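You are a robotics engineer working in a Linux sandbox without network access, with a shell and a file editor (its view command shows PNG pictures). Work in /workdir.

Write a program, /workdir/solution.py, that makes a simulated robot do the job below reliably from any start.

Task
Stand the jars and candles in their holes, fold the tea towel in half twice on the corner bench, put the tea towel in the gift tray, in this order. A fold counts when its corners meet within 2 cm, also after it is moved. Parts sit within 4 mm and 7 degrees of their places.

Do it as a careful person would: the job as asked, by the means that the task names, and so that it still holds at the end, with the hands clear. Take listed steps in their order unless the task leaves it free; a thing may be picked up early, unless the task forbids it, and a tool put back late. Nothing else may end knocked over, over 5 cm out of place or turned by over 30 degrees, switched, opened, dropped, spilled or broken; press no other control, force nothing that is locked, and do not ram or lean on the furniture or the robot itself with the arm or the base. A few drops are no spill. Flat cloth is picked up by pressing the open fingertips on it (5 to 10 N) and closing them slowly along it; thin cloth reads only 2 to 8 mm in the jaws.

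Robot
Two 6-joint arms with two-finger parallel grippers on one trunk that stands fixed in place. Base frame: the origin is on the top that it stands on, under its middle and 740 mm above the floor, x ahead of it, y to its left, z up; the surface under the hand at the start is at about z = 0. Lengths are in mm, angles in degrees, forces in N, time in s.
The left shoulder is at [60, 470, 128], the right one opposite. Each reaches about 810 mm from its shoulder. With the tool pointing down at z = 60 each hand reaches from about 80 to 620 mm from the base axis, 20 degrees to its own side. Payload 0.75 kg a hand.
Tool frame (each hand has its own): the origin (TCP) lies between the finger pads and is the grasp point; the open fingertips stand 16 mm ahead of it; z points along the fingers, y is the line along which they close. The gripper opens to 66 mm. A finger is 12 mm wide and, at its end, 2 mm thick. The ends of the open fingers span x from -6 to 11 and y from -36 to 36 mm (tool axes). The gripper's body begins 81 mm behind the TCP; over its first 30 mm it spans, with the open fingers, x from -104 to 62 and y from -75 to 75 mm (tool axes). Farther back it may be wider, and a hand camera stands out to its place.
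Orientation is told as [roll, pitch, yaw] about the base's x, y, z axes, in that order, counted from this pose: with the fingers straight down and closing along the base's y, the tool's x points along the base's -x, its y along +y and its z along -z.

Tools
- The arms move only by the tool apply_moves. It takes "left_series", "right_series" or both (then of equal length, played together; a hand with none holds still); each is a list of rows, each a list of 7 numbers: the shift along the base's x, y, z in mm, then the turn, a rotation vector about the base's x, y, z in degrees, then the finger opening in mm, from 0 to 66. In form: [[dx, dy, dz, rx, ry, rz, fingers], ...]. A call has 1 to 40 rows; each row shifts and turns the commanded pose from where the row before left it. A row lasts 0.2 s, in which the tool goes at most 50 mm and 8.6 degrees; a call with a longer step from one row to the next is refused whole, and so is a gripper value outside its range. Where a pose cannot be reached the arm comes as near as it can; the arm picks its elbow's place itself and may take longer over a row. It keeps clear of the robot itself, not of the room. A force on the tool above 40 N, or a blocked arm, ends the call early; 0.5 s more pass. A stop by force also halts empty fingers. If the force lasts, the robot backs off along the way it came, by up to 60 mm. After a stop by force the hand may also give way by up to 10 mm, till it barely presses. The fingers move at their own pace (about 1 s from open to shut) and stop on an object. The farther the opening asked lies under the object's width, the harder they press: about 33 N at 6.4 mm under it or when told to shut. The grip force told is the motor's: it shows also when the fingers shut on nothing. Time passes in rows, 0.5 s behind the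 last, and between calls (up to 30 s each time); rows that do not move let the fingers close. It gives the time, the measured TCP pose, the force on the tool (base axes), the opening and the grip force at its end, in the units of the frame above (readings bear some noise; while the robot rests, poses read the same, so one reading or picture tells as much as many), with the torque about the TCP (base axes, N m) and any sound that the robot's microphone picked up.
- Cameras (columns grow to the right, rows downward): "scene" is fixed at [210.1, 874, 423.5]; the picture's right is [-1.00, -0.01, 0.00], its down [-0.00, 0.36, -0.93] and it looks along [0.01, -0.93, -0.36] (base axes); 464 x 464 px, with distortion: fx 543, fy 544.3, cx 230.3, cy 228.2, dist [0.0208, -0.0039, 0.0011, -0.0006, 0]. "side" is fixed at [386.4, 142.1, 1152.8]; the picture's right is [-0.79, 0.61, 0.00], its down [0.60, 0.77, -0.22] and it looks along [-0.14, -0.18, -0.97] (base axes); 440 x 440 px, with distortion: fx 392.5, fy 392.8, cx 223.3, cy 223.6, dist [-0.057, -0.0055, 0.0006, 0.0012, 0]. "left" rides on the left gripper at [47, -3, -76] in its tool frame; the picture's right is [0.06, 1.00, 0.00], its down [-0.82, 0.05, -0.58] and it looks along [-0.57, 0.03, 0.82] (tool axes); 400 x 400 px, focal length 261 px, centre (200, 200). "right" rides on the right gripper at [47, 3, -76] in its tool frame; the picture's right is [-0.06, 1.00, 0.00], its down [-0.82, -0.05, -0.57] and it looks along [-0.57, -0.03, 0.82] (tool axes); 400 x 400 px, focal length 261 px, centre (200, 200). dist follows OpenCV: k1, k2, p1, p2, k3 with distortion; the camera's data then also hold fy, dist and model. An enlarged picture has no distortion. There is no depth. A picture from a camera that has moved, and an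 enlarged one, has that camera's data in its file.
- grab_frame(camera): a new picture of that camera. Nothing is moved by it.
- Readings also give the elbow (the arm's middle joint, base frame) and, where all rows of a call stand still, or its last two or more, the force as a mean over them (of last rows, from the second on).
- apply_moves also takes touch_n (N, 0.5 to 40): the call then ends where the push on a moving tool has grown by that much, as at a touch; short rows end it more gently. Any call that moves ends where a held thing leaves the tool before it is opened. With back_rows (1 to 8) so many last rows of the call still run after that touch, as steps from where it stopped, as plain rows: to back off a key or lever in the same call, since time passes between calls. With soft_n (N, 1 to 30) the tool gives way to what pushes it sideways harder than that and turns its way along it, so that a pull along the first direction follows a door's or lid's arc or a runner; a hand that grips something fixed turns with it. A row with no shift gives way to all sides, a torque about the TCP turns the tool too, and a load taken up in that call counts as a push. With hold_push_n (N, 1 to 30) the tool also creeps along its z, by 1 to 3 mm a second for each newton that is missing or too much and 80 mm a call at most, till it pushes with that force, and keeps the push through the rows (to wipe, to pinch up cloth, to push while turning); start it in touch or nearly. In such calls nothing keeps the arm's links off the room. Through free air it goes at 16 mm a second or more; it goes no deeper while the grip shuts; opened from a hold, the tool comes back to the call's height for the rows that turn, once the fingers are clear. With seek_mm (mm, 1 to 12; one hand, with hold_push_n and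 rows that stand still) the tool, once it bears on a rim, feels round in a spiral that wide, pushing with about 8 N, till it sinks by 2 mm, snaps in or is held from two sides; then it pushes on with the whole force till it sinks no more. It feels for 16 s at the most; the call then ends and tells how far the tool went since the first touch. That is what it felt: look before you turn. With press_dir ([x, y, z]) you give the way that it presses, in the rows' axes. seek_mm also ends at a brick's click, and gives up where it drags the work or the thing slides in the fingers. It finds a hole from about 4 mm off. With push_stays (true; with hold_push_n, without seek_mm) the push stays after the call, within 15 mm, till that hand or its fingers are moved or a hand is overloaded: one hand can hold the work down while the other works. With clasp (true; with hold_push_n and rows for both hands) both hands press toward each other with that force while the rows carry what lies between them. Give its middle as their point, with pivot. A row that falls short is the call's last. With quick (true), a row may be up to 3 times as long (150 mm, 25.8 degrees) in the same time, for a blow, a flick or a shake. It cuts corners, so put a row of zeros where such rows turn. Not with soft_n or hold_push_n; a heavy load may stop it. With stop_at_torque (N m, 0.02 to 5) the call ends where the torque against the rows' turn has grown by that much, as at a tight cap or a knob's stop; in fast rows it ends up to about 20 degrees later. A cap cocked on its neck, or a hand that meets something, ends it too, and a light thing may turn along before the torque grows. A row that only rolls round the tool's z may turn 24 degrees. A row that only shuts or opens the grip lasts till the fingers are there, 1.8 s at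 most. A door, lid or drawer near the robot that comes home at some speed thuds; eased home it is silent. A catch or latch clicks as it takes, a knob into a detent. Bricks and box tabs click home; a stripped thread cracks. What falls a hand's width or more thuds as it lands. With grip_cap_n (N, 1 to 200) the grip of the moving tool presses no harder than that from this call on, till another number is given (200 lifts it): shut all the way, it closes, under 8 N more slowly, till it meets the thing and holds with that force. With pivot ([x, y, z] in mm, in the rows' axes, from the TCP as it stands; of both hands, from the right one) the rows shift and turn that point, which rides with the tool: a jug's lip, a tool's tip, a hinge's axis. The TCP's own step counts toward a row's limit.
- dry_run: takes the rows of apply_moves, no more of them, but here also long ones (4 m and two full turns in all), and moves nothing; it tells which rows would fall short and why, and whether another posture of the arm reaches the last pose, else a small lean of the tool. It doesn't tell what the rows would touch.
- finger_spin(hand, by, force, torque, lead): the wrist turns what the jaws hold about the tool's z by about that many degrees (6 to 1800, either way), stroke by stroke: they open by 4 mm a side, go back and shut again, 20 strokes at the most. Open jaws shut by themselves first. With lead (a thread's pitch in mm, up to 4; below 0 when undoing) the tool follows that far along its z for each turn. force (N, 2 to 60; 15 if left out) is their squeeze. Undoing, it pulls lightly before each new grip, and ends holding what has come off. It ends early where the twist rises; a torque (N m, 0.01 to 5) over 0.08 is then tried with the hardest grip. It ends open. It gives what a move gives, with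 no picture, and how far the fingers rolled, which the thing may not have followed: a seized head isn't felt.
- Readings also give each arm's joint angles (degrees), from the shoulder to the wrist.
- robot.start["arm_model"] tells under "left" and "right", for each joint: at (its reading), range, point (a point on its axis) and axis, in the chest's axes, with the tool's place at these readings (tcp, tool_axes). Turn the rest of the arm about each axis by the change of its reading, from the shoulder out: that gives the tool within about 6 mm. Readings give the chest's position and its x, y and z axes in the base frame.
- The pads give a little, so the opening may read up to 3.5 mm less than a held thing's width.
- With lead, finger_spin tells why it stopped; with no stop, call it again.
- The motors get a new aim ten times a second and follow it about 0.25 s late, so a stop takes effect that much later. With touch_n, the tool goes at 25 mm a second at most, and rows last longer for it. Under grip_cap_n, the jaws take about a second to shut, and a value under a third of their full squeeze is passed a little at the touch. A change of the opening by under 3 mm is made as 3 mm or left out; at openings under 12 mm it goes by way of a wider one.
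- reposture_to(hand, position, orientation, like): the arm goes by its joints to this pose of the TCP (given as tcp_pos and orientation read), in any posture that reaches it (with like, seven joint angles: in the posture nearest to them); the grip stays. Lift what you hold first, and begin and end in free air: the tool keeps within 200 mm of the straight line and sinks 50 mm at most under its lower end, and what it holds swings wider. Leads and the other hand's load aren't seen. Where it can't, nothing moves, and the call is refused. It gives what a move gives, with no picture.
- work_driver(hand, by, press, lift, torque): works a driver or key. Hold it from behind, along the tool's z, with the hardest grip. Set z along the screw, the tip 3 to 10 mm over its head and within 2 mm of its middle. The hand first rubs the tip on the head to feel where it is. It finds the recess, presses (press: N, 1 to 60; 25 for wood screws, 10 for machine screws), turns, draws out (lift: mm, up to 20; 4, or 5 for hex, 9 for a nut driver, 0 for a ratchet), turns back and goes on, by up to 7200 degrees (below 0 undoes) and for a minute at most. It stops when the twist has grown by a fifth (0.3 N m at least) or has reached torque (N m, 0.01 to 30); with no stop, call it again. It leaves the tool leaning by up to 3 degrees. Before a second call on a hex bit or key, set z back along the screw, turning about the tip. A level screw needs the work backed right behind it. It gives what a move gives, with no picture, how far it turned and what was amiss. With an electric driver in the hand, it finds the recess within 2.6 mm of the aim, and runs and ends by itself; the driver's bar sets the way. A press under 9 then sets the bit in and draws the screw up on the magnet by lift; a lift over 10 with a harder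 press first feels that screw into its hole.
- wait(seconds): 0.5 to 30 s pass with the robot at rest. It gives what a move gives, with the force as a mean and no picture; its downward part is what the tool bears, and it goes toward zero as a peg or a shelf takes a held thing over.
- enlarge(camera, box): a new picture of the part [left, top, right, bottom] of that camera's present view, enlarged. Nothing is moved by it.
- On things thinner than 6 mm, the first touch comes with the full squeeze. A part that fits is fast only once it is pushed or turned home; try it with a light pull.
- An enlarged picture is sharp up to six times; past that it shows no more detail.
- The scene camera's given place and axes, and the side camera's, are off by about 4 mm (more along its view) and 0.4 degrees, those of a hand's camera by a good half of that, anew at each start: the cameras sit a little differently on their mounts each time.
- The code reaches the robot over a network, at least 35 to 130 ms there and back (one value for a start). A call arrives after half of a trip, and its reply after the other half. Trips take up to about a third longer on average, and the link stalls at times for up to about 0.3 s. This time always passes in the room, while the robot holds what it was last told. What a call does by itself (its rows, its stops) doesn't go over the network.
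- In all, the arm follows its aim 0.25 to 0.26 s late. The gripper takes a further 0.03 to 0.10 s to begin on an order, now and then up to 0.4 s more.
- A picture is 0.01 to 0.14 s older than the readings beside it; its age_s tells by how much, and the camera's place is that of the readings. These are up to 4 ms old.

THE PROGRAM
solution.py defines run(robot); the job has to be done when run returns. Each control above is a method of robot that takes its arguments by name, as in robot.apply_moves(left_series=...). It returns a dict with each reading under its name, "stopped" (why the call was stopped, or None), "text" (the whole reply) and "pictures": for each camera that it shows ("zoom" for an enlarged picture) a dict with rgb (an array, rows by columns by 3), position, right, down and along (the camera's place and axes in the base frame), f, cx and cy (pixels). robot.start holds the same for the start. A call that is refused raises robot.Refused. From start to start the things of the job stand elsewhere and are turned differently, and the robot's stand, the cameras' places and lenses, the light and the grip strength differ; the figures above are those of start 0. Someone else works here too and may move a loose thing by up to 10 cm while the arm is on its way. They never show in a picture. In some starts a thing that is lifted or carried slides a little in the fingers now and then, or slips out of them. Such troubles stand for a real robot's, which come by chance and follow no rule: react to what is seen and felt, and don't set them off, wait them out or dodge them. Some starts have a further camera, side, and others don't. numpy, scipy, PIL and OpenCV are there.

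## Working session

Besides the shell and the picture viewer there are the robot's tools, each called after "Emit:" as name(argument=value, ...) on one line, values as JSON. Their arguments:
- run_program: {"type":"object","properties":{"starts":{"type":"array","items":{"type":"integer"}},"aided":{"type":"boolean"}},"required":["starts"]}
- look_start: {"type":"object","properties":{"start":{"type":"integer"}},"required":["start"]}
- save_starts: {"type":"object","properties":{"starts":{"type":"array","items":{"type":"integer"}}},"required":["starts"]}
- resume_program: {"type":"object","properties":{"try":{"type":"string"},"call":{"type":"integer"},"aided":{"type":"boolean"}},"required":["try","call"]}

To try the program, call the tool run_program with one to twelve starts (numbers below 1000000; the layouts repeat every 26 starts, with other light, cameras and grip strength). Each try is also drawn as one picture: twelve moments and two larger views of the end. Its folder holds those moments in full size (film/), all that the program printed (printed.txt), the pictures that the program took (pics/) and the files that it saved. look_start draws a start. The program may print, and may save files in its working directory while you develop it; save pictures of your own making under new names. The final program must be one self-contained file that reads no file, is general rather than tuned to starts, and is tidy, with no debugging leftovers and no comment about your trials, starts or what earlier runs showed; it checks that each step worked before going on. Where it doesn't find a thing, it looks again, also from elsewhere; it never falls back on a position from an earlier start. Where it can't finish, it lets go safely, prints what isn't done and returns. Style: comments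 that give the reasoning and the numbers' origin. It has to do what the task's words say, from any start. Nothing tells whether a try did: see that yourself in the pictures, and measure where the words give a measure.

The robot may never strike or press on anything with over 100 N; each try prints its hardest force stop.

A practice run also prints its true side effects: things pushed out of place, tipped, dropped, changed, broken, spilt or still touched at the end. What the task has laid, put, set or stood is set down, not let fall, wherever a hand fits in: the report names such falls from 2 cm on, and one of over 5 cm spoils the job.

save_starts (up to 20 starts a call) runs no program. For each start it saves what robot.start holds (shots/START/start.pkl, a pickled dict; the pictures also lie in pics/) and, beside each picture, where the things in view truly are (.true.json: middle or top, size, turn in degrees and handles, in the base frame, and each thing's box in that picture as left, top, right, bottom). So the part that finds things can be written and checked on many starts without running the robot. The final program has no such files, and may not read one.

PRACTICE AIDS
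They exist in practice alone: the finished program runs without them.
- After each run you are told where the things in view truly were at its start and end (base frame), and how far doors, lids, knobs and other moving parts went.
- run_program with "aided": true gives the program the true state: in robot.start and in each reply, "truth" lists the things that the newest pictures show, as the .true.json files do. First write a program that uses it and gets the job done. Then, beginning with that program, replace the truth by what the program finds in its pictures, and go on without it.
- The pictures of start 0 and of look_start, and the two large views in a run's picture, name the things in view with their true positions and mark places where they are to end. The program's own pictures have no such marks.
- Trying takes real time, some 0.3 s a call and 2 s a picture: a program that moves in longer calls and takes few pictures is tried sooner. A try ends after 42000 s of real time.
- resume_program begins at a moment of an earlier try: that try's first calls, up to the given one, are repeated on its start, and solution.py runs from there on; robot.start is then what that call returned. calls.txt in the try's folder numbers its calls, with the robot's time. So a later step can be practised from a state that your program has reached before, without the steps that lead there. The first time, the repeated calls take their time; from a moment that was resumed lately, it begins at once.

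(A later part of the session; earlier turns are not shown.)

Emit:
run_program(starts=[97,98,99,100,101,102,103,104,105,107,108,109], aided=true)

```text
start 97: the program ran to its end; ended at 1610 s after 773 calls; force stops 1, the hardest at 40 N; side effects: none; picture: runs/162_start97/film.png
truly, at the start (base frame, mm): gift tray middle [346.0, -229.0, 12.0], turned 180.0 degrees; jam jar middle [306.0, 294.0, 33.0], turned -90.0 degrees; jam jar middle [380.0, 294.0, 33.0], turned -90.0 degrees; jam jar middle [464.0, 311.0, 33.0], turned 8.0 degrees; beeswax candle middle [442.0, 234.0, 41.0], turned -165.0 degrees; beeswax candle middle [380.0, 226.0, 41.0], turned -90.0 degrees; beeswax candle middle [362.0, 172.0, 35.0], turned -15.0 degrees; tea towel middle [430.0, 12.0, 24.0], its own corners [[449.0, 119.0, 1.0], [377.0, -6.0, 1.0], [421.0, -116.0, 7.0], [485.0, 68.0, 2.0]], 21% lying open; corner bench top [350.0, -72.0, 0.0], turned -90.0 degrees; gift tray top [347.0, -172.0, 6.0], turned 180.0 degrees; plywood goods board middle [380.0, 262.0, 5.0], turned -90.0 degrees; green t-shirt middle [429.0, 460.0, 35.0], its own corners (two of the hem, then the upper outer ends) [[331.0, 438.0, 2.0], [421.0, 425.0, 1.0], [500.0, 389.0, 1.0], [394.0, 558.0, 1.0]], the middle of its top edge [526.0, 499.0, 8.0], 22% lying open
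truly, at the end (base frame, mm): gift tray middle [350.0, -245.0, 12.0], turned -180.0 degrees; jam jar middle [350.0, -367.0, 33.0], turned 153.0 degrees; jam jar middle [275.0, -367.0, 33.0], turned 155.0 degrees; jam jar middle [425.0, -367.0, 33.0], turned -133.0 degrees; beeswax candle middle [425.0, -307.0, 41.0], turned 124.0 degrees; beeswax candle middle [350.0, -307.0, 41.0], turned -105.0 degrees; beeswax candle middle [275.0, -308.0, 41.0], turned -72.0 degrees; tea towel middle [341.0, -189.0, 10.0], its own corners [[426.0, -262.0, 7.0], [429.0, -263.0, 9.0], [424.0, -265.0, 9.0], [432.0, -259.0, 10.0]], 26% lying open; corner bench top [350.0, -72.0, 0.0], turned -90.0 degrees; gift tray top [350.0, -188.0, 6.0], turned -180.0 degrees; plywood goods board middle [380.0, 262.0, 5.0], turned -90.0 degrees; green t-shirt middle [429.0, 460.0, 35.0], its own corners (two of the hem, then the upper outer ends) [[331.0, 438.0, 2.0], [421.0, 425.0, 1.0], [500.0, 389.0, 1.0], [394.0, 558.0, 1.0]], the middle of its top edge [526.0, 499.0, 8.0], 22% lying open

start 98: the program ran to its end; ended at 896 s after 488 calls; force stops 0; side effects: none; picture: runs/162_start98/film.png
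truly, at the start (base frame, mm): gift tray middle [388.0, -351.0, 12.0], turned 86.0 degrees; jam jar middle [289.0, 297.0, 33.0], turned -23.0 degrees; jam jar middle [366.0, 295.0, 33.0], turned -124.0 degrees; jam jar middle [459.0, 262.0, 33.0], turned 20.0 degrees; beeswax candle middle [330.0, 232.0, 41.0], turned 167.0 degrees; beeswax candle middle [368.0, 212.0, 41.0], turned -97.0 degrees; beeswax candle middle [419.0, 216.0, 41.0], turned 87.0 degrees; tea towel middle [381.0, -17.0, 23.0], its own corners [[401.0, 87.0, 2.0], [331.0, -36.0, 1.0], [391.0, -148.0, 1.0], [469.0, 39.0, 1.0]], 23% lying open; corner bench top [350.0, -72.0, 0.0], turned -90.0 degrees; gift tray top [445.0, -355.0, 6.0], turned 86.0 degrees; plywood goods board middle [372.0, 247.0, 5.0], turned -97.0 degrees; green t-shirt middle [428.0, 460.0, 35.0], its own corners (two of the hem, then the upper outer ends) [[331.0, 439.0, 2.0], [421.0, 425.0, 1.0], [500.0, 389.0, 1.0], [394.0, 558.0, 1.0]], the middle of its top edge [526.0, 499.0, 8.0], 22% lying open
truly, at the end (base frame, mm): gift tray middle [393.0, -357.0, 12.0], turned 88.0 degrees; jam jar middle [271.0, -352.0, 33.0], turned -66.0 degrees; jam jar middle [269.0, -426.0, 33.0], turned 112.0 degrees; jam jar middle [275.0, -277.0, 33.0], turned -73.0 degrees; beeswax candle middle [329.0, -430.0, 41.0], turned 53.0 degrees; beeswax candle middle [331.0, -355.0, 41.0], turned 146.0 degrees; beeswax candle middle [334.0, -279.0, 41.0], turned -45.0 degrees; tea towel middle [445.0, -363.0, 10.0], its own corners [[378.0, -454.0, 7.0], [378.0, -456.0, 9.0], [380.0, -454.0, 11.0], [389.0, -460.0, 11.0]], 26% lying open; corner bench top [350.0, -72.0, 0.0], turned -90.0 degrees; gift tray top [450.0, -359.0, 6.0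], turned 88.0 degrees; plywood goods board middle [372.0, 247.0, 5.0], turned -97.0 degrees; green t-shirt middle [428.0, 460.0, 35.0], its own corners (two of the hem, then the upper outer ends) [[331.0, 439.0, 2.0], [421.0, 425.0, 1.0], [500.0, 389.0, 1.0], [394.0, 558.0, 1.0]], the middle of its top edge [526.0, 499.0, 8.0], 22% lying open

start 99: the program ran to its end; ended at 900 s after 544 calls; force stops 0; side effects: none; picture: runs/162_start99/film.png
truly, at the start (base frame, mm): gift tray middle [326.0, -363.0, 12.0], turned 108.0 degrees; jam jar middle [289.0, 301.0, 33.0], turned 97.0 degrees; jam jar middle [381.0, 309.0, 33.0], turned -88.0 degrees; jam jar middle [440.0, 326.0, 33.0], turned -110.0 degrees; beeswax candle middle [320.0, 254.0, 41.0], turned -118.0 degrees; beeswax candle middle [384.0, 241.0, 41.0], turned -88.0 degrees; beeswax candle middle [434.0, 222.0, 41.0], turned -12.0 degrees; tea towel middle [475.0, -61.0, 21.0], its own corners [[501.0, 55.0, 2.0], [413.0, -67.0, 1.0], [435.0, -168.0, 1.0], [551.0, -5.0, 1.0]], 24% lying open; corner bench top [350.0, -72.0, 0.0], turned -90.0 degrees; gift tray top [380.0, -346.0, 6.0], turned 108.0 degrees; plywood goods board middle [383.0, 277.0, 5.0], turned -88.0 degrees; green t-shirt middle [429.0, 460.0, 35.0], its own corners (two of the hem, then the upper outer ends) [[331.0, 438.0, 2.0], [421.0, 425.0, 1.0], [500.0, 389.0, 1.0], [394.0, 558.0, 1.0]], the middle of its top edge [526.0, 499.0, 8.0], 22% lying open
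truly, at the end (base frame, mm): gift tray middle [325.0, -365.0, 12.0], turned 107.0 degrees; jam jar middle [232.0, -473.0, 33.0], turned -15.0 degrees; jam jar middle [187.0, -329.0, 33.0], turned -144.0 degrees; jam jar middle [209.0, -401.0, 33.0], turned 81.0 degrees; beeswax candle middle [289.0, -455.0, 41.0], turned 139.0 degrees; beeswax candle middle [244.0, -311.0, 41.0], turned -165.0 degrees; beeswax candle middle [267.0, -383.0, 41.0], turned -118.0 degrees; tea towel middle [366.0, -354.0, 10.0], its own corners [[320.0, -455.0, 7.0], [321.0, -457.0, 12.0], [317.0, -445.0, 23.0], [323.0, -454.0, 22.0]], 26% lying open; corner bench top [350.0, -72.0, 0.0], turned -90.0 degrees; gift tray top [380.0, -348.0, 6.0], turned 107.0 degrees; plywood goods board middle [383.0, 277.0, 5.0], turned -88.0 degrees; green t-shirt middle [429.0, 460.0, 35.0], its own corners (two of the hem, then the upper outer ends) [[331.0, 438.0, 2.0], [421.0, 425.0, 1.0], [500.0, 389.0, 1.0], [394.0, 558.0, 1.0]], the middle of its top edge [526.0, 499.0, 8.0], 22% lying open

start 100: the program ran to its end; ended at 920 s after 502 calls; force stops 0; side effects: none; picture: runs/162_start100/film.png
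truly, at the start (base frame, mm): gift tray middle [336.0, -287.0, 12.0], turned 164.0 degrees; jam jar middle [262.0, 286.0, 33.0], turned -81.0 degrees; jam jar middle [335.0, 298.0, 33.0], turned -81.0 degrees; jam jar middle [408.0, 310.0, 33.0], turned -81.0 degrees; beeswax candle middle [377.0, 229.0, 41.0], turned -38.0 degrees; beeswax candle middle [313.0, 234.0, 41.0], turned -169.0 degrees; beeswax candle middle [419.0, 243.0, 41.0], turned -81.0 degrees; tea towel middle [373.0, 5.0, 21.0], its own corners [[387.0, 121.0, 2.0], [318.0, -9.0, 1.0], [394.0, -110.0, 1.0], [404.0, 79.0, 1.0]], 24% lying open; corner bench top [300.0, -22.0, 0.0], turned -90.0 degrees; gift tray top [351.0, -232.0, 6.0], turned 164.0 degrees; plywood goods board middle [340.0, 267.0, 5.0], turned -81.0 degrees; green t-shirt middle [378.0, 510.0, 35.0], its own corners (two of the hem, then the upper outer ends) [[281.0, 489.0, 2.0], [371.0, 475.0, 1.0], [450.0, 439.0, 1.0], [344.0, 608.0, 1.0]], the middle of its top edge [476.0, 549.0, 8.0], 22% lying open
truly, at the end (base frame, mm): gift tray middle [338.0, -289.0, 12.0], turned 165.0 degrees; jam jar middle [380.0, -426.0, 33.0], turned 156.0 degrees; jam jar middle [235.0, -389.0, 33.0], turned 167.0 degrees; jam jar middle [307.0, -407.0, 33.0], turned 157.0 degrees; beeswax candle middle [323.0, -349.0, 41.0], turned -146.0 degrees; beeswax candle middle [395.0, -369.0, 41.0], turned 121.0 degrees; beeswax candle middle [250.0, -331.0, 41.0], turned -148.0 degrees; tea towel middle [350.0, -245.0, 11.0], its own corners [[418.0, -337.0, 7.0], [424.0, -333.0, 11.0], [408.0, -338.0, 7.0], [417.0, -332.0, 14.0]], 26% lying open; corner bench top [300.0, -22.0, 0.0], turned -90.0 degrees; gift tray top [352.0, -234.0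, 6.0], turned 165.0 degrees; plywood goods board middle [340.0, 267.0, 5.0], turned -81.0 degrees; green t-shirt middle [378.0, 510.0, 35.0], its own corners (two of the hem, then the upper outer ends) [[281.0, 489.0, 2.0], [371.0, 475.0, 1.0], [450.0, 439.0, 1.0], [344.0, 608.0, 1.0]], the middle of its top edge [476.0, 549.0, 8.0], 22% lying open

start 101: the program did not end by itself; ended at 471 s after 314 calls; force stops 0; side effects: none; picture: runs/162_start101/film.png
truly, at the start (base frame, mm): gift tray middle [331.0, -347.0, 12.0], turned 115.0 degrees; jam jar middle [309.0, 311.0, 33.0], turned -95.0 degrees; jam jar middle [383.0, 305.0, 33.0], turned -95.0 degrees; jam jar middle [457.0, 299.0, 33.0], turned -95.0 degrees; beeswax candle middle [414.0, 224.0, 41.0], turned 171.0 degrees; beeswax candle middle [323.0, 251.0, 41.0], turned 6.0 degrees; beeswax candle middle [508.0, 352.0, 35.0], turned -148.0 degrees; tea towel middle [448.0, -4.0, 21.0], its own corners [[470.0, 112.0, 2.0], [389.0, -16.0, 2.0], [438.0, -114.0, 1.0], [508.0, 52.0, 1.0]], 21% lying open; corner bench top [350.0, -72.0, 0.0], turned -90.0 degrees; gift tray top [383.0, -323.0, 6.0], turned 115.0 degrees; plywood goods board middle [380.0, 273.0, 5.0], turned -95.0 degrees; green t-shirt middle [428.0, 460.0, 35.0], its own corners (two of the hem, then the upper outer ends) [[331.0, 439.0, 2.0], [421.0, 425.0, 1.0], [500.0, 389.0, 1.0], [394.0, 558.0, 1.0]], the middle of its top edge [526.0, 499.0, 8.0], 22% lying open
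truly, at the end (base frame, mm): gift tray middle [383.0, -362.0, 12.0], turned 114.0 degrees; jam jar middle [303.0, -480.0, 33.0], turned 138.0 degrees; jam jar middle [241.0, -343.0, 33.0], turned -150.0 degrees; jam jar middle [272.0, -412.0, 33.0], turned 109.0 degrees; beeswax candle middle [326.0, -387.0, 41.0], turned 65.0 degrees; beeswax candle middle [357.0, -456.0, 41.0], turned -112.0 degrees; beeswax candle middle [296.0, -319.0, 41.0], turned 97.0 degrees; tea towel middle [334.0, -4.0, 9.0], its own corners [[491.0, 133.0, 2.0], [294.0, 52.0, 2.0], [142.0, -73.0, 1.0], [469.0, -95.0, 1.0]], 54% lying open; corner bench top [350.0, -72.0, 0.0], turned -90.0 degrees; gift tray top [435.0, -339.0, 6.0], turned 114.0 degrees; plywood goods board middle [380.0, 273.0, 5.0], turned -95.0 degrees

start 102: the program ran to its end; ended at 923 s after 521 calls; force stops 0; side effects: none; picture: runs/162_start102/film.png
truly, at the start (base frame, mm): gift tray middle [326.0, -204.0, 12.0], turned -122.0 degrees; jam jar middle [256.0, 344.0, 33.0], turned -90.0 degrees; jam jar middle [366.0, 283.0, 33.0], turned 84.0 degrees; jam jar middle [318.0, 339.0, 33.0], turned 87.0 degrees; beeswax candle middle [253.0, 258.0, 41.0], turned -178.0 degrees; beeswax candle middle [465.0, 238.0, 35.0], turned -145.0 degrees; beeswax candle middle [296.0, 281.0, 41.0], turned -100.0 degrees; tea towel middle [357.0, 26.0, 22.0], its own corners [[370.0, 144.0, 2.0], [300.0, 11.0, 1.0], [355.0, -52.0, 1.0], [417.0, 96.0, 1.0]], 22% lying open; corner bench top [300.0, -22.0, 0.0], turned -90.0 degrees; gift tray top [277.0, -174.0, 6.0], turned -122.0 degrees; plywood goods board middle [330.0, 312.0, 5.0], turned -90.0 degrees; green t-shirt middle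 [378.0, 510.0, 35.0], its own corners (two of the hem, then the upper outer ends) [[281.0, 489.0, 2.0], [371.0, 475.0, 1.0], [450.0, 439.0, 1.0], [344.0, 608.0, 1.0]], the middle of its top edge [476.0, 549.0, 8.0], 22% lying open
truly, at the end (base frame, mm): gift tray middle [319.0, -198.0, 12.0], turned -125.0 degrees; jam jar middle [419.0, -268.0, 33.0], turned 160.0 degrees; jam jar middle [462.0, -206.0, 33.0], turned -55.0 degrees; jam jar middle [377.0, -330.0, 33.0], turned 5.0 degrees; beeswax candle middle [370.0, -234.0, 41.0], turned 28.0 degrees; beeswax candle middle [413.0, -172.0, 41.0], turned 116.0 degrees; beeswax candle middle [327.0, -296.0, 41.0], turned 137.0 degrees; tea towel middle [274.0, -167.0, 10.0], its own corners [[167.0, -206.0, 7.0], [168.0, -207.0, 10.0], [168.0, -203.0, 12.0], [174.0, -214.0, 11.0]], 27% lying open; corner bench top [300.0, -22.0, 0.0], turned -90.0 degrees; gift tray top [272.0, -166.0, 6.0], turned -125.0 degrees; plywood goods board middle [330.0, 312.0, 5.0], turned -90.0 degrees; green t-shirt middle [378.0, 510.0, 35.0], its own corners (two of the hem, then the upper outer ends) [[281.0, 489.0, 2.0], [371.0, 475.0, 1.0], [450.0, 439.0, 1.0], [344.0, 608.0, 1.0]], the middle of its top edge [476.0, 549.0, 8.0], 22% lying open

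start 103: the program ran to its end; ended at 1010 s after 572 calls; force stops 0; side effects: none; picture: runs/162_start103/film.png
truly, at the start (base frame, mm): gift tray middle [347.0, -204.0, 12.0], turned -15.0 degrees; jam jar middle [317.0, 364.0, 33.0], turned -83.0 degrees; jam jar middle [390.0, 373.0, 33.0], turned -83.0 degrees; jam jar middle [464.0, 381.0, 33.0], turned -83.0 degrees; beeswax candle middle [438.0, 331.0, 41.0], turned -74.0 degrees; beeswax candle middle [398.0, 305.0, 41.0], turned -83.0 degrees; beeswax candle middle [482.0, 330.0, 41.0], turned -29.0 degrees; tea towel middle [472.0, 8.0, 22.0], its own corners [[505.0, 116.0, 2.0], [416.0, 3.0, 2.0], [432.0, -110.0, 24.0], [556.0, 55.0, 2.0]], 22% lying open; corner bench top [350.0, 28.0, 0.0], turned -90.0 degrees; gift tray top [332.0, -259.0, 6.0], turned -15.0 degrees; plywood goods board middle [394.0, 341.0, 5.0], turned -83.0 degrees
truly, at the end (base frame, mm): gift tray middle [351.0, -206.0, 12.0], turned -15.0 degrees; jam jar middle [311.0, -69.0, 33.0], turned -165.0 degrees; jam jar middle [383.0, -89.0, 33.0], turned -169.0 degrees; jam jar middle [455.0, -108.0, 33.0], turned 171.0 degrees; beeswax candle middle [367.0, -146.0, 41.0], turned -161.0 degrees; beeswax candle middle [295.0, -127.0, 41.0], turned 159.0 degrees; beeswax candle middle [439.0, -166.0, 41.0], turned -105.0 degrees; tea towel middle [327.0, -259.0, 10.0], its own corners [[390.0, -353.0, 7.0], [395.0, -354.0, 10.0], [386.0, -354.0, 12.0], [392.0, -350.0, 12.0]], 26% lying open; corner bench top [350.0, 28.0, 0.0], turned -90.0 degrees; gift tray top [336.0, -261.0, 6.0], turned -15.0 degrees; plywood goods board middle [394.0, 341.0, 5.0], turned -83.0 degrees; green t-shirt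 middle [428.0, 560.0, 35.0], its own corners (two of the hem, then the upper outer ends) [[331.0, 539.0, 2.0], [421.0, 525.0, 1.0], [500.0, 489.0, 1.0], [394.0, 658.0, 1.0]], the middle of its top edge [526.0, 599.0, 8.0], 22% lying open

start 104: the program ran to its end; ended at 775 s after 455 calls; force stops 0; side effects: none; picture: runs/162_start104/film.png
truly, at the start (base frame, mm): gift tray middle [329.0, -428.0, 12.0], turned -6.0 degrees; jam jar middle [237.0, 359.0, 33.0], turned 2.0 degrees; jam jar middle [353.0, 343.0, 33.0], turned -19.0 degrees; jam jar middle [413.0, 343.0, 33.0], turned -90.0 degrees; beeswax candle middle [256.0, 276.0, 41.0], turned -90.0 degrees; beeswax candle middle [314.0, 279.0, 41.0], turned 149.0 degrees; beeswax candle middle [393.0, 272.0, 41.0], turned -135.0 degrees; tea towel middle [373.0, 5.0, 21.0], its own corners [[387.0, 121.0, 2.0], [318.0, -9.0, 1.0], [394.0, -110.0, 1.0], [404.0, 79.0, 1.0]], 24% lying open; corner bench top [300.0, -22.0, 0.0], turned -90.0 degrees; gift tray top [323.0, -484.0, 6.0], turned -6.0 degrees; plywood goods board middle [330.0, 312.0, 5.0], turned -90.0 degrees; green t-shirt middle [378.0, 510.0, 35.0], its own corners (two of the hem, then the upper outer ends) [[281.0, 489.0, 2.0], [371.0, 475.0, 1.0], [450.0, 439.0, 1.0], [344.0, 608.0, 1.0]], the middle of its top edge [476.0, 549.0, 8.0], 22% lying open
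truly, at the end (base frame, mm): gift tray middle [333.0, -425.0, 12.0], turned -6.0 degrees; jam jar middle [347.0, -304.0, 33.0], turned -75.0 degrees; jam jar middle [272.0, -296.0, 33.0], turned -107.0 degrees; jam jar middle [421.0, -313.0, 33.0], turned -160.0 degrees; beeswax candle middle [266.0, -355.0, 41.0], turned -172.0 degrees; beeswax candle middle [340.0, -364.0, 41.0], turned 54.0 degrees; beeswax candle middle [414.0, -372.0, 41.0], turned 109.0 degrees; tea towel middle [313.0, -488.0, 9.0], its own corners [[395.0, -563.0, 7.0], [398.0, -561.0, 10.0], [395.0, -565.0, 12.0], [404.0, -554.0, 11.0]], 27% lying open; corner bench top [300.0, -22.0, 0.0], turned -90.0 degrees; gift tray top [326.0, -482.0, 6.0], turned -6.0 degrees; plywood goods board middle [325.0, 307.0, 5.0], turned -91.0 degrees; green t-shirt middle [378.0, 510.0, 35.0], its own corners (two of the hem, then the upper outer ends) [[281.0, 489.0, 2.0], [371.0, 475.0, 1.0], [450.0, 439.0, 1.0], [344.0, 608.0, 1.0]], the middle of its top edge [476.0, 549.0, 8.0], 22% lying open

start 105: the program ran to its end; ended at 829 s after 474 calls; force stops 0; side effects: none; picture: runs/162_start105/film.png
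truly, at the start (base frame, mm): gift tray middle [327.0, -310.0, 12.0], turned 66.0 degrees; jam jar middle [305.0, 277.0, 33.0], turned 35.0 degrees; jam jar middle [393.0, 274.0, 33.0], turned -91.0 degrees; jam jar middle [467.0, 273.0, 33.0], turned -91.0 degrees; beeswax candle middle [318.0, 208.0, 41.0], turned -91.0 degrees; beeswax candle middle [392.0, 206.0, 41.0], turned -91.0 degrees; beeswax candle middle [433.0, 204.0, 41.0], turned 0.0 degrees; tea towel middle [436.0, -23.0, 23.0], its own corners [[453.0, 92.0, 2.0], [379.0, -39.0, 2.0], [410.0, -141.0, 1.0], [511.0, 25.0, 1.0]], 23% lying open; corner bench top [350.0, -72.0, 0.0], turned -90.0 degrees; gift tray top [379.0, -333.0, 6.0], turned 66.0 degrees; plywood goods board middle [392.0, 242.0, 5.0], turned -91.0 degrees; green t-shirt middle [428.0, 460.0, 35.0], its own corners (two of the hem, then the upper outer ends) [[331.0, 439.0, 2.0], [421.0, 425.0, 1.0], [500.0, 389.0, 1.0], [394.0, 558.0, 1.0]], the middle of its top edge [526.0, 499.0, 8.0], 22% lying open
truly, at the end (base frame, mm): gift tray middle [329.0, -320.0, 12.0], turned 65.0 degrees; jam jar middle [187.0, -336.0, 33.0], turned -54.0 degrees; jam jar middle [251.0, -200.0, 33.0], turned -166.0 degrees; jam jar middle [219.0, -268.0, 33.0], turned 173.0 degrees; beeswax candle middle [241.0, -362.0, 41.0], turned 169.0 degrees; beeswax candle middle [273.0, -294.0, 41.0], turned 129.0 degrees; beeswax candle middle [305.0, -226.0, 41.0], turned -117.0 degrees; tea towel middle [379.0, -340.0, 10.0], its own corners [[276.0, -386.0, 7.0], [276.0, -386.0, 10.0], [278.0, -390.0, 11.0], [283.0, -396.0, 12.0]], 27% lying open; corner bench top [350.0, -72.0, 0.0], turned -90.0 degrees; gift tray top [380.0, -344.0,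 6.0], turned 65.0 degrees; plywood goods board middle [392.0, 242.0, 5.0], turned -91.0 degrees; green t-shirt middle [428.0, 460.0, 35.0], its own corners (two of the hem, then the upper outer ends) [[331.0, 439.0, 2.0], [421.0, 425.0, 1.0], [500.0, 389.0, 1.0], [394.0, 558.0, 1.0]], the middle of its top edge [526.0, 499.0, 8.0], 22% lying open

start 107: the program ran to its end; ended at 1082 s after 619 calls; force stops 0; side effects: none; picture: runs/162_start107/film.png
truly, at the start (base frame, mm): gift tray middle [388.0, -252.0, 12.0], turned -177.0 degrees; jam jar middle [246.0, 367.0, 33.0], turned -112.0 degrees; jam jar middle [316.0, 356.0, 33.0], turned -85.0 degrees; jam jar middle [380.0, 349.0, 33.0], turned 136.0 degrees; beeswax candle middle [409.0, 283.0, 41.0], turned -6.0 degrees; beeswax candle middle [296.0, 307.0, 41.0], turned 82.0 degrees; beeswax candle middle [365.0, 292.0, 41.0], turned 23.0 degrees; tea towel middle [388.0, -16.0, 22.0], its own corners [[412.0, 101.0, 2.0], [337.0, -28.0, 1.0], [402.0, -121.0, 7.0], [478.0, 27.0, 1.0]], 24% lying open; corner bench top [300.0, -22.0, 0.0], turned -90.0 degrees; gift tray top [385.0, -195.0, 6.0], turned -177.0 degrees; plywood goods board middle [318.0, 324.0, 5.0], turned -85.0 degrees; green t-shirt middle [379.0, 510.0, 35.0], its own corners (two of the hem, then the upper outer ends) [[281.0, 488.0, 2.0], [371.0, 475.0, 1.0], [450.0, 439.0, 1.0], [344.0, 608.0, 1.0]], the middle of its top edge [476.0, 549.0, 8.0], 22% lying open
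truly, at the end (base frame, mm): gift tray middle [378.0, -255.0, 12.0], turned -178.0 degrees; jam jar middle [458.0, -374.0, 33.0], turned 121.0 degrees; jam jar middle [382.0, -377.0, 33.0], turned 53.0 degrees; jam jar middle [308.0, -380.0, 33.0], turned -39.0 degrees; beeswax candle middle [456.0, -314.0, 41.0], turned -72.0 degrees; beeswax candle middle [305.0, -320.0, 41.0], turned -117.0 degrees; beeswax candle middle [381.0, -317.0, 41.0], turned -35.0 degrees; tea towel middle [378.0, -197.0, 10.0], its own corners [[283.0, -134.0, 7.0], [282.0, -136.0, 8.0], [291.0, -128.0, 10.0], [285.0, -136.0, 11.0]], 26% lying open; corner bench top [300.0, -22.0, 0.0], turned -90.0 degrees; gift tray top [376.0, -198.0, 6.0], turned -178.0 degrees; plywood goods board middle [318.0, 325.0, 5.0], turned -85.0 degrees; green t-shirt middle [379.0, 510.0, 35.0], its own corners (two of the hem, then the upper outer ends) [[281.0, 488.0, 2.0], [371.0, 475.0, 1.0], [450.0, 439.0, 1.0], [344.0, 608.0, 1.0]], the middle of its top edge [476.0, 549.0, 8.0], 22% lying open

start 108: the program ran to its end; ended at 672 s after 434 calls; force stops 0; side effects: none; picture: runs/162_start108/film.png
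truly, at the start (base frame, mm): gift tray middle [346.0, -276.0, 12.0], turned -30.0 degrees; jam jar middle [306.0, 314.0, 33.0], turned -88.0 degrees; jam jar middle [380.0, 317.0, 33.0], turned -88.0 degrees; jam jar middle [470.0, 308.0, 33.0], turned 18.0 degrees; beeswax candle middle [325.0, 258.0, 41.0], turned -3.0 degrees; beeswax candle middle [382.0, 249.0, 41.0], turned -88.0 degrees; beeswax candle middle [386.0, 195.0, 35.0], turned 107.0 degrees; tea towel middle [403.0, -7.0, 23.0], its own corners [[418.0, 100.0, 2.0], [356.0, -30.0, 1.0], [433.0, -119.0, 1.0], [487.0, 58.0, 1.0]], 24% lying open; corner bench top [350.0, -72.0, 0.0], turned -90.0 degrees; gift tray top [317.0, -325.0, 6.0], turned -30.0 degrees; plywood goods board middle [381.0, 285.0, 5.0], turned -88.0 degrees; green t-shirt middle [429.0, 460.0, 35.0], its own corners (two of the hem, then the upper outer ends) [[331.0, 438.0, 2.0], [421.0, 425.0, 1.0], [500.0, 389.0, 1.0], [394.0, 558.0, 1.0]], the middle of its top edge [526.0, 499.0, 8.0], 22% lying open
truly, at the end (base frame, mm): gift tray middle [350.0, -263.0, 12.0], turned -33.0 degrees; jam jar middle [85.0, 9.0, 27.0], turned -132.0 degrees; jam jar middle [380.0, 317.0, 33.0], turned -88.0 degrees; jam jar middle [353.0, -120.0, 33.0], turned -80.0 degrees; beeswax candle middle [325.0, 258.0, 41.0], turned -3.0 degrees; beeswax candle middle [382.0, 249.0, 41.0], turned -88.0 degrees; beeswax candle middle [386.0, 195.0, 35.0], turned 107.0 degrees; tea towel middle [403.0, -6.0, 23.0], its own corners [[418.0, 100.0, 2.0], [356.0, -30.0, 1.0], [432.0, -121.0, 1.0], [487.0, 58.0, 1.0]], 23% lying open; corner bench top [350.0, -72.0, 0.0], turned -90.0 degrees; gift tray top [319.0, -311.0, 6.0], turned -33.0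 degrees; plywood goods board middle [381.0, 285.0, 5.0], turned -88.0 degrees; green t-shirt middle [429.0, 460.0, 35.0], its own corners (two of the hem, then the upper outer ends) [[331.0, 438.0, 2.0], [421.0, 425.0, 1.0], [500.0, 389.0, 1.0], [394.0, 558.0, 1.0]], the middle of its top edge [526.0, 499.0, 8.0], 22% lying open
Stopped: not all jars and candles stand in their holes. Not done: stand the jars and candles in their holes; fold the tea towel twice and put it in the tray; put the tray back and check it.

start 109: the program ran to its end; ended at 897 s after 512 calls; force stops 0; side effects: none; picture: runs/162_start109/film.png
truly, at the start (base frame, mm): gift tray middle [332.0, -246.0, 12.0], turned 50.0 degrees; jam jar middle [248.0, 337.0, 33.0], turned -123.0 degrees; jam jar middle [350.0, 320.0, 33.0], turned 88.0 degrees; jam jar middle [422.0, 322.0, 33.0], turned -49.0 degrees; beeswax candle middle [256.0, 276.0, 41.0], turned -90.0 degrees; beeswax candle middle [337.0, 268.0, 41.0], turned 77.0 degrees; beeswax candle middle [423.0, 258.0, 41.0], turned 64.0 degrees; tea towel middle [371.0, -17.0, 23.0], its own corners [[382.0, 89.0, 2.0], [315.0, -38.0, 1.0], [377.0, -138.0, 25.0], [457.0, 47.0, 1.0]], 22% lying open; corner bench top [300.0, -22.0, 0.0], turned -90.0 degrees; gift tray top [376.0, -283.0, 6.0], turned 50.0 degrees; plywood goods board middle [330.0, 312.0, 5.0], turned -90.0 degrees; green t-shirt middle [378.0, 510.0, 35.0], its own corners (two of the hem, then the upper outer ends) [[281.0, 489.0, 2.0], [371.0, 475.0, 1.0], [450.0, 439.0, 1.0], [344.0, 608.0, 1.0]], the middle of its top edge [476.0, 549.0, 8.0], 22% lying open
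truly, at the end (base frame, mm): gift tray middle [320.0, -261.0, 12.0], turned 50.0 degrees; jam jar middle [179.0, -241.0, 33.0], turned 154.0 degrees; jam jar middle [275.0, -125.0, 33.0], turned 39.0 degrees; jam jar middle [227.0, -183.0, 33.0], turned -134.0 degrees; beeswax candle middle [225.0, -279.0, 41.0], turned 157.0 degrees; beeswax candle middle [321.0, -164.0, 41.0], turned -55.0 degrees; beeswax candle middle [273.0, -221.0, 41.0], turned -67.0 degrees; tea towel middle [361.0, -287.0, 10.0], its own corners [[252.0, -310.0, 7.0], [251.0, -313.0, 9.0], [249.0, -312.0, 11.0], [251.0, -319.0, 12.0]], 27% lying open; corner bench top [300.0, -22.0, 0.0], turned -90.0 degrees; gift tray top [364.0, -297.0, 6.0], turned 50.0 degrees; plywood goods board middle [330.0, 312.0, 5.0], turned -90.0 degrees; green t-shirt middle [378.0, 510.0, 35.0], its own corners (two of the hem, then the upper outer ends) [[281.0, 489.0, 2.0], [371.0, 475.0, 1.0], [450.0, 439.0, 1.0], [344.0, 608.0, 1.0]], the middle of its top edge [476.0, 549.0, 8.0], 22% lying open
```

```bash
cd /workdir; python3 dev/brief.py 162 2>&1 | cut -c1-260 | head -150
```

```text
97: |#297 pull hang F#328(1.7,2.2) hang Fv#343(-0.7,-0.5) open Fv#354(-0.8,-0.5) hang F#369(0.5,0.8) str14 F#382(-2.7,-2.4) H#397(5,2|m9) H#405(4,3|m66) hang Fv#425(-0.0,0.1) open- hang F#447(0.5,0.4) str13 F#459(-3.2,-3.5) H#474(3,4|m10) H#482(2,3|m12) Q#514(
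98: |#292 pull hang F#323(1.7,1.4) hang Fv#338(-2.3,-1.8) open Fv#350(-1.1,-0.7) hang F#365(1.6,1.5) str20 F#378(-3.3,-3.5) H#393(5,6|m11) H#401(4,5|m13) Q#434(6|141x202 u2) Q#442(8|142x202 u3) take_quarter Q#475(14|140x205 u9) Q#487(13|140x205 u10) END t896
99: |#288 pull hang F#319(1.6,1.5) str19 F#331(-2.1,-1.7) H#346(4,3|m6) H#354(4,5|m6) Q#387(10|140x203 u7) Q#395(10|140x202 u5) SLIP#420 ['fold_and_stow', 'stow', 'take_quarter'] 2.0 30. set_down Q#424(10|140x203 u6) SLIP#449 ['fold_and_stow', 'stow', 'take_qu
100: |#295 pull hang F#326(0.6,1.6) str17 F#339(-2.5,-0.6) H#354(8,5|m4) H#362(6,4|m8) STOP#372 stopped in row 3 (right hand): the held thing lef SLIP#372 ['fold_again', 'fold_over', 'carry'] 65.6 0.0 set_down H#376(5,4|m6) SLIP#384 ['fold_again', 'fold_over',
101: |#298 pull
102: STOP#198 stopped in row 5 (right hand): the held thing lef stand_up stand_up |#348 pull hang F#379(3.5,4.1) str32 F#391(-1.8,-1.1) str12 F#404(-3.7,-3.2) H#419(4,5|m10) H#427(4,5|m8) Q#459(10|142x200 u3) Q#467(9|140x202 u5) take_quarter Q#500(13|140x205 u
103: |#342 pull hang F#373(2.4,1.9) hang Fv#388(-1.0,-0.5) open Fv#399(-1.0,-0.3) hang F#414(1.3,0.4) str15 F#428(-4.0,-4.2) H#443(5,5|m9) H#451(4,4|m12) STOP#461 stopped in row 4 (right hand): the held thing lef SLIP#461 ['fold_again', 'fold_over', 'carry'] 6
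104: STOP#208 stopped in row 5 (left hand): the held thing left stand_up |#312 pull hang F#343(2.3,2.3) str24 F#355(-2.7,-1.7) H#370(6,5|m12) H#378(4,5|m11) Q#410(7|142x200 u3) Q#418(7|140x206 u2) take_quarter Q#450(14|141x206 u9) Q#454(14|141x207 u8) END t775
105: |#293 pull hang F#324(1.3,1.2) hang Fv#339(-0.2,0.1) hang F#354(1.1,1.6) str18 F#367(-5.0,-4.7) H#382(3,4|m8) H#390(3,4|m8) Q#422(11|142x200 u7) Q#430(13|140x209 u7) take_quarter Q#462(14|141x205 u10) Q#473(13|141x205 u10) END t830
107: STOP#187 stopped in row 5 (left hand): the held thing left stand_up stand_up stand_up STOP#385 stopped in row 5 (right hand): the held thing lef |#415 pull hang F#446(2.3,2.9) hang Fv#461(-1.6,-0.9) open Fv#472(-1.6,-0.9) hang F#487(1.2,2.0) str19 F#499(-
108: REACH#126 right row 3: the arm would meet the robot's body; REACH#143 right row 3: the arm would meet the robot's body; REACH#160 right row 3: the arm would meet the robot's body; TROUBLE#417 not all jars and candles stand in their holes set_down END t672
109: |#296 pull wide hang F#339(1.9,2.3) hang Fv#354(-1.5,-0.6) open Fv#365(-1.1,-0.4) hang F#380(0.9,1.1) str16 F#392(-2.4,-2.5) H#407(6,3|m9) H#415(7,4|m9) Q#447(15|140x200 u10) REACH#453 left  row 4: the arm is stretched; short by 10.0 Q#455(15|139x203 u9) 
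```

```bash
cd /workdir; tail -25 runs/162_start101/printed.txt | cut -c1-250; echo; cut -c1-220 runs/162_start108/printed.txt | head -100
```

```text
Stopped: not all jars and candles stand in their holes. Not done: stand the jars and candles in their holes; fold the tea towel twice and put it in the tray; put the tray back and check it.
```

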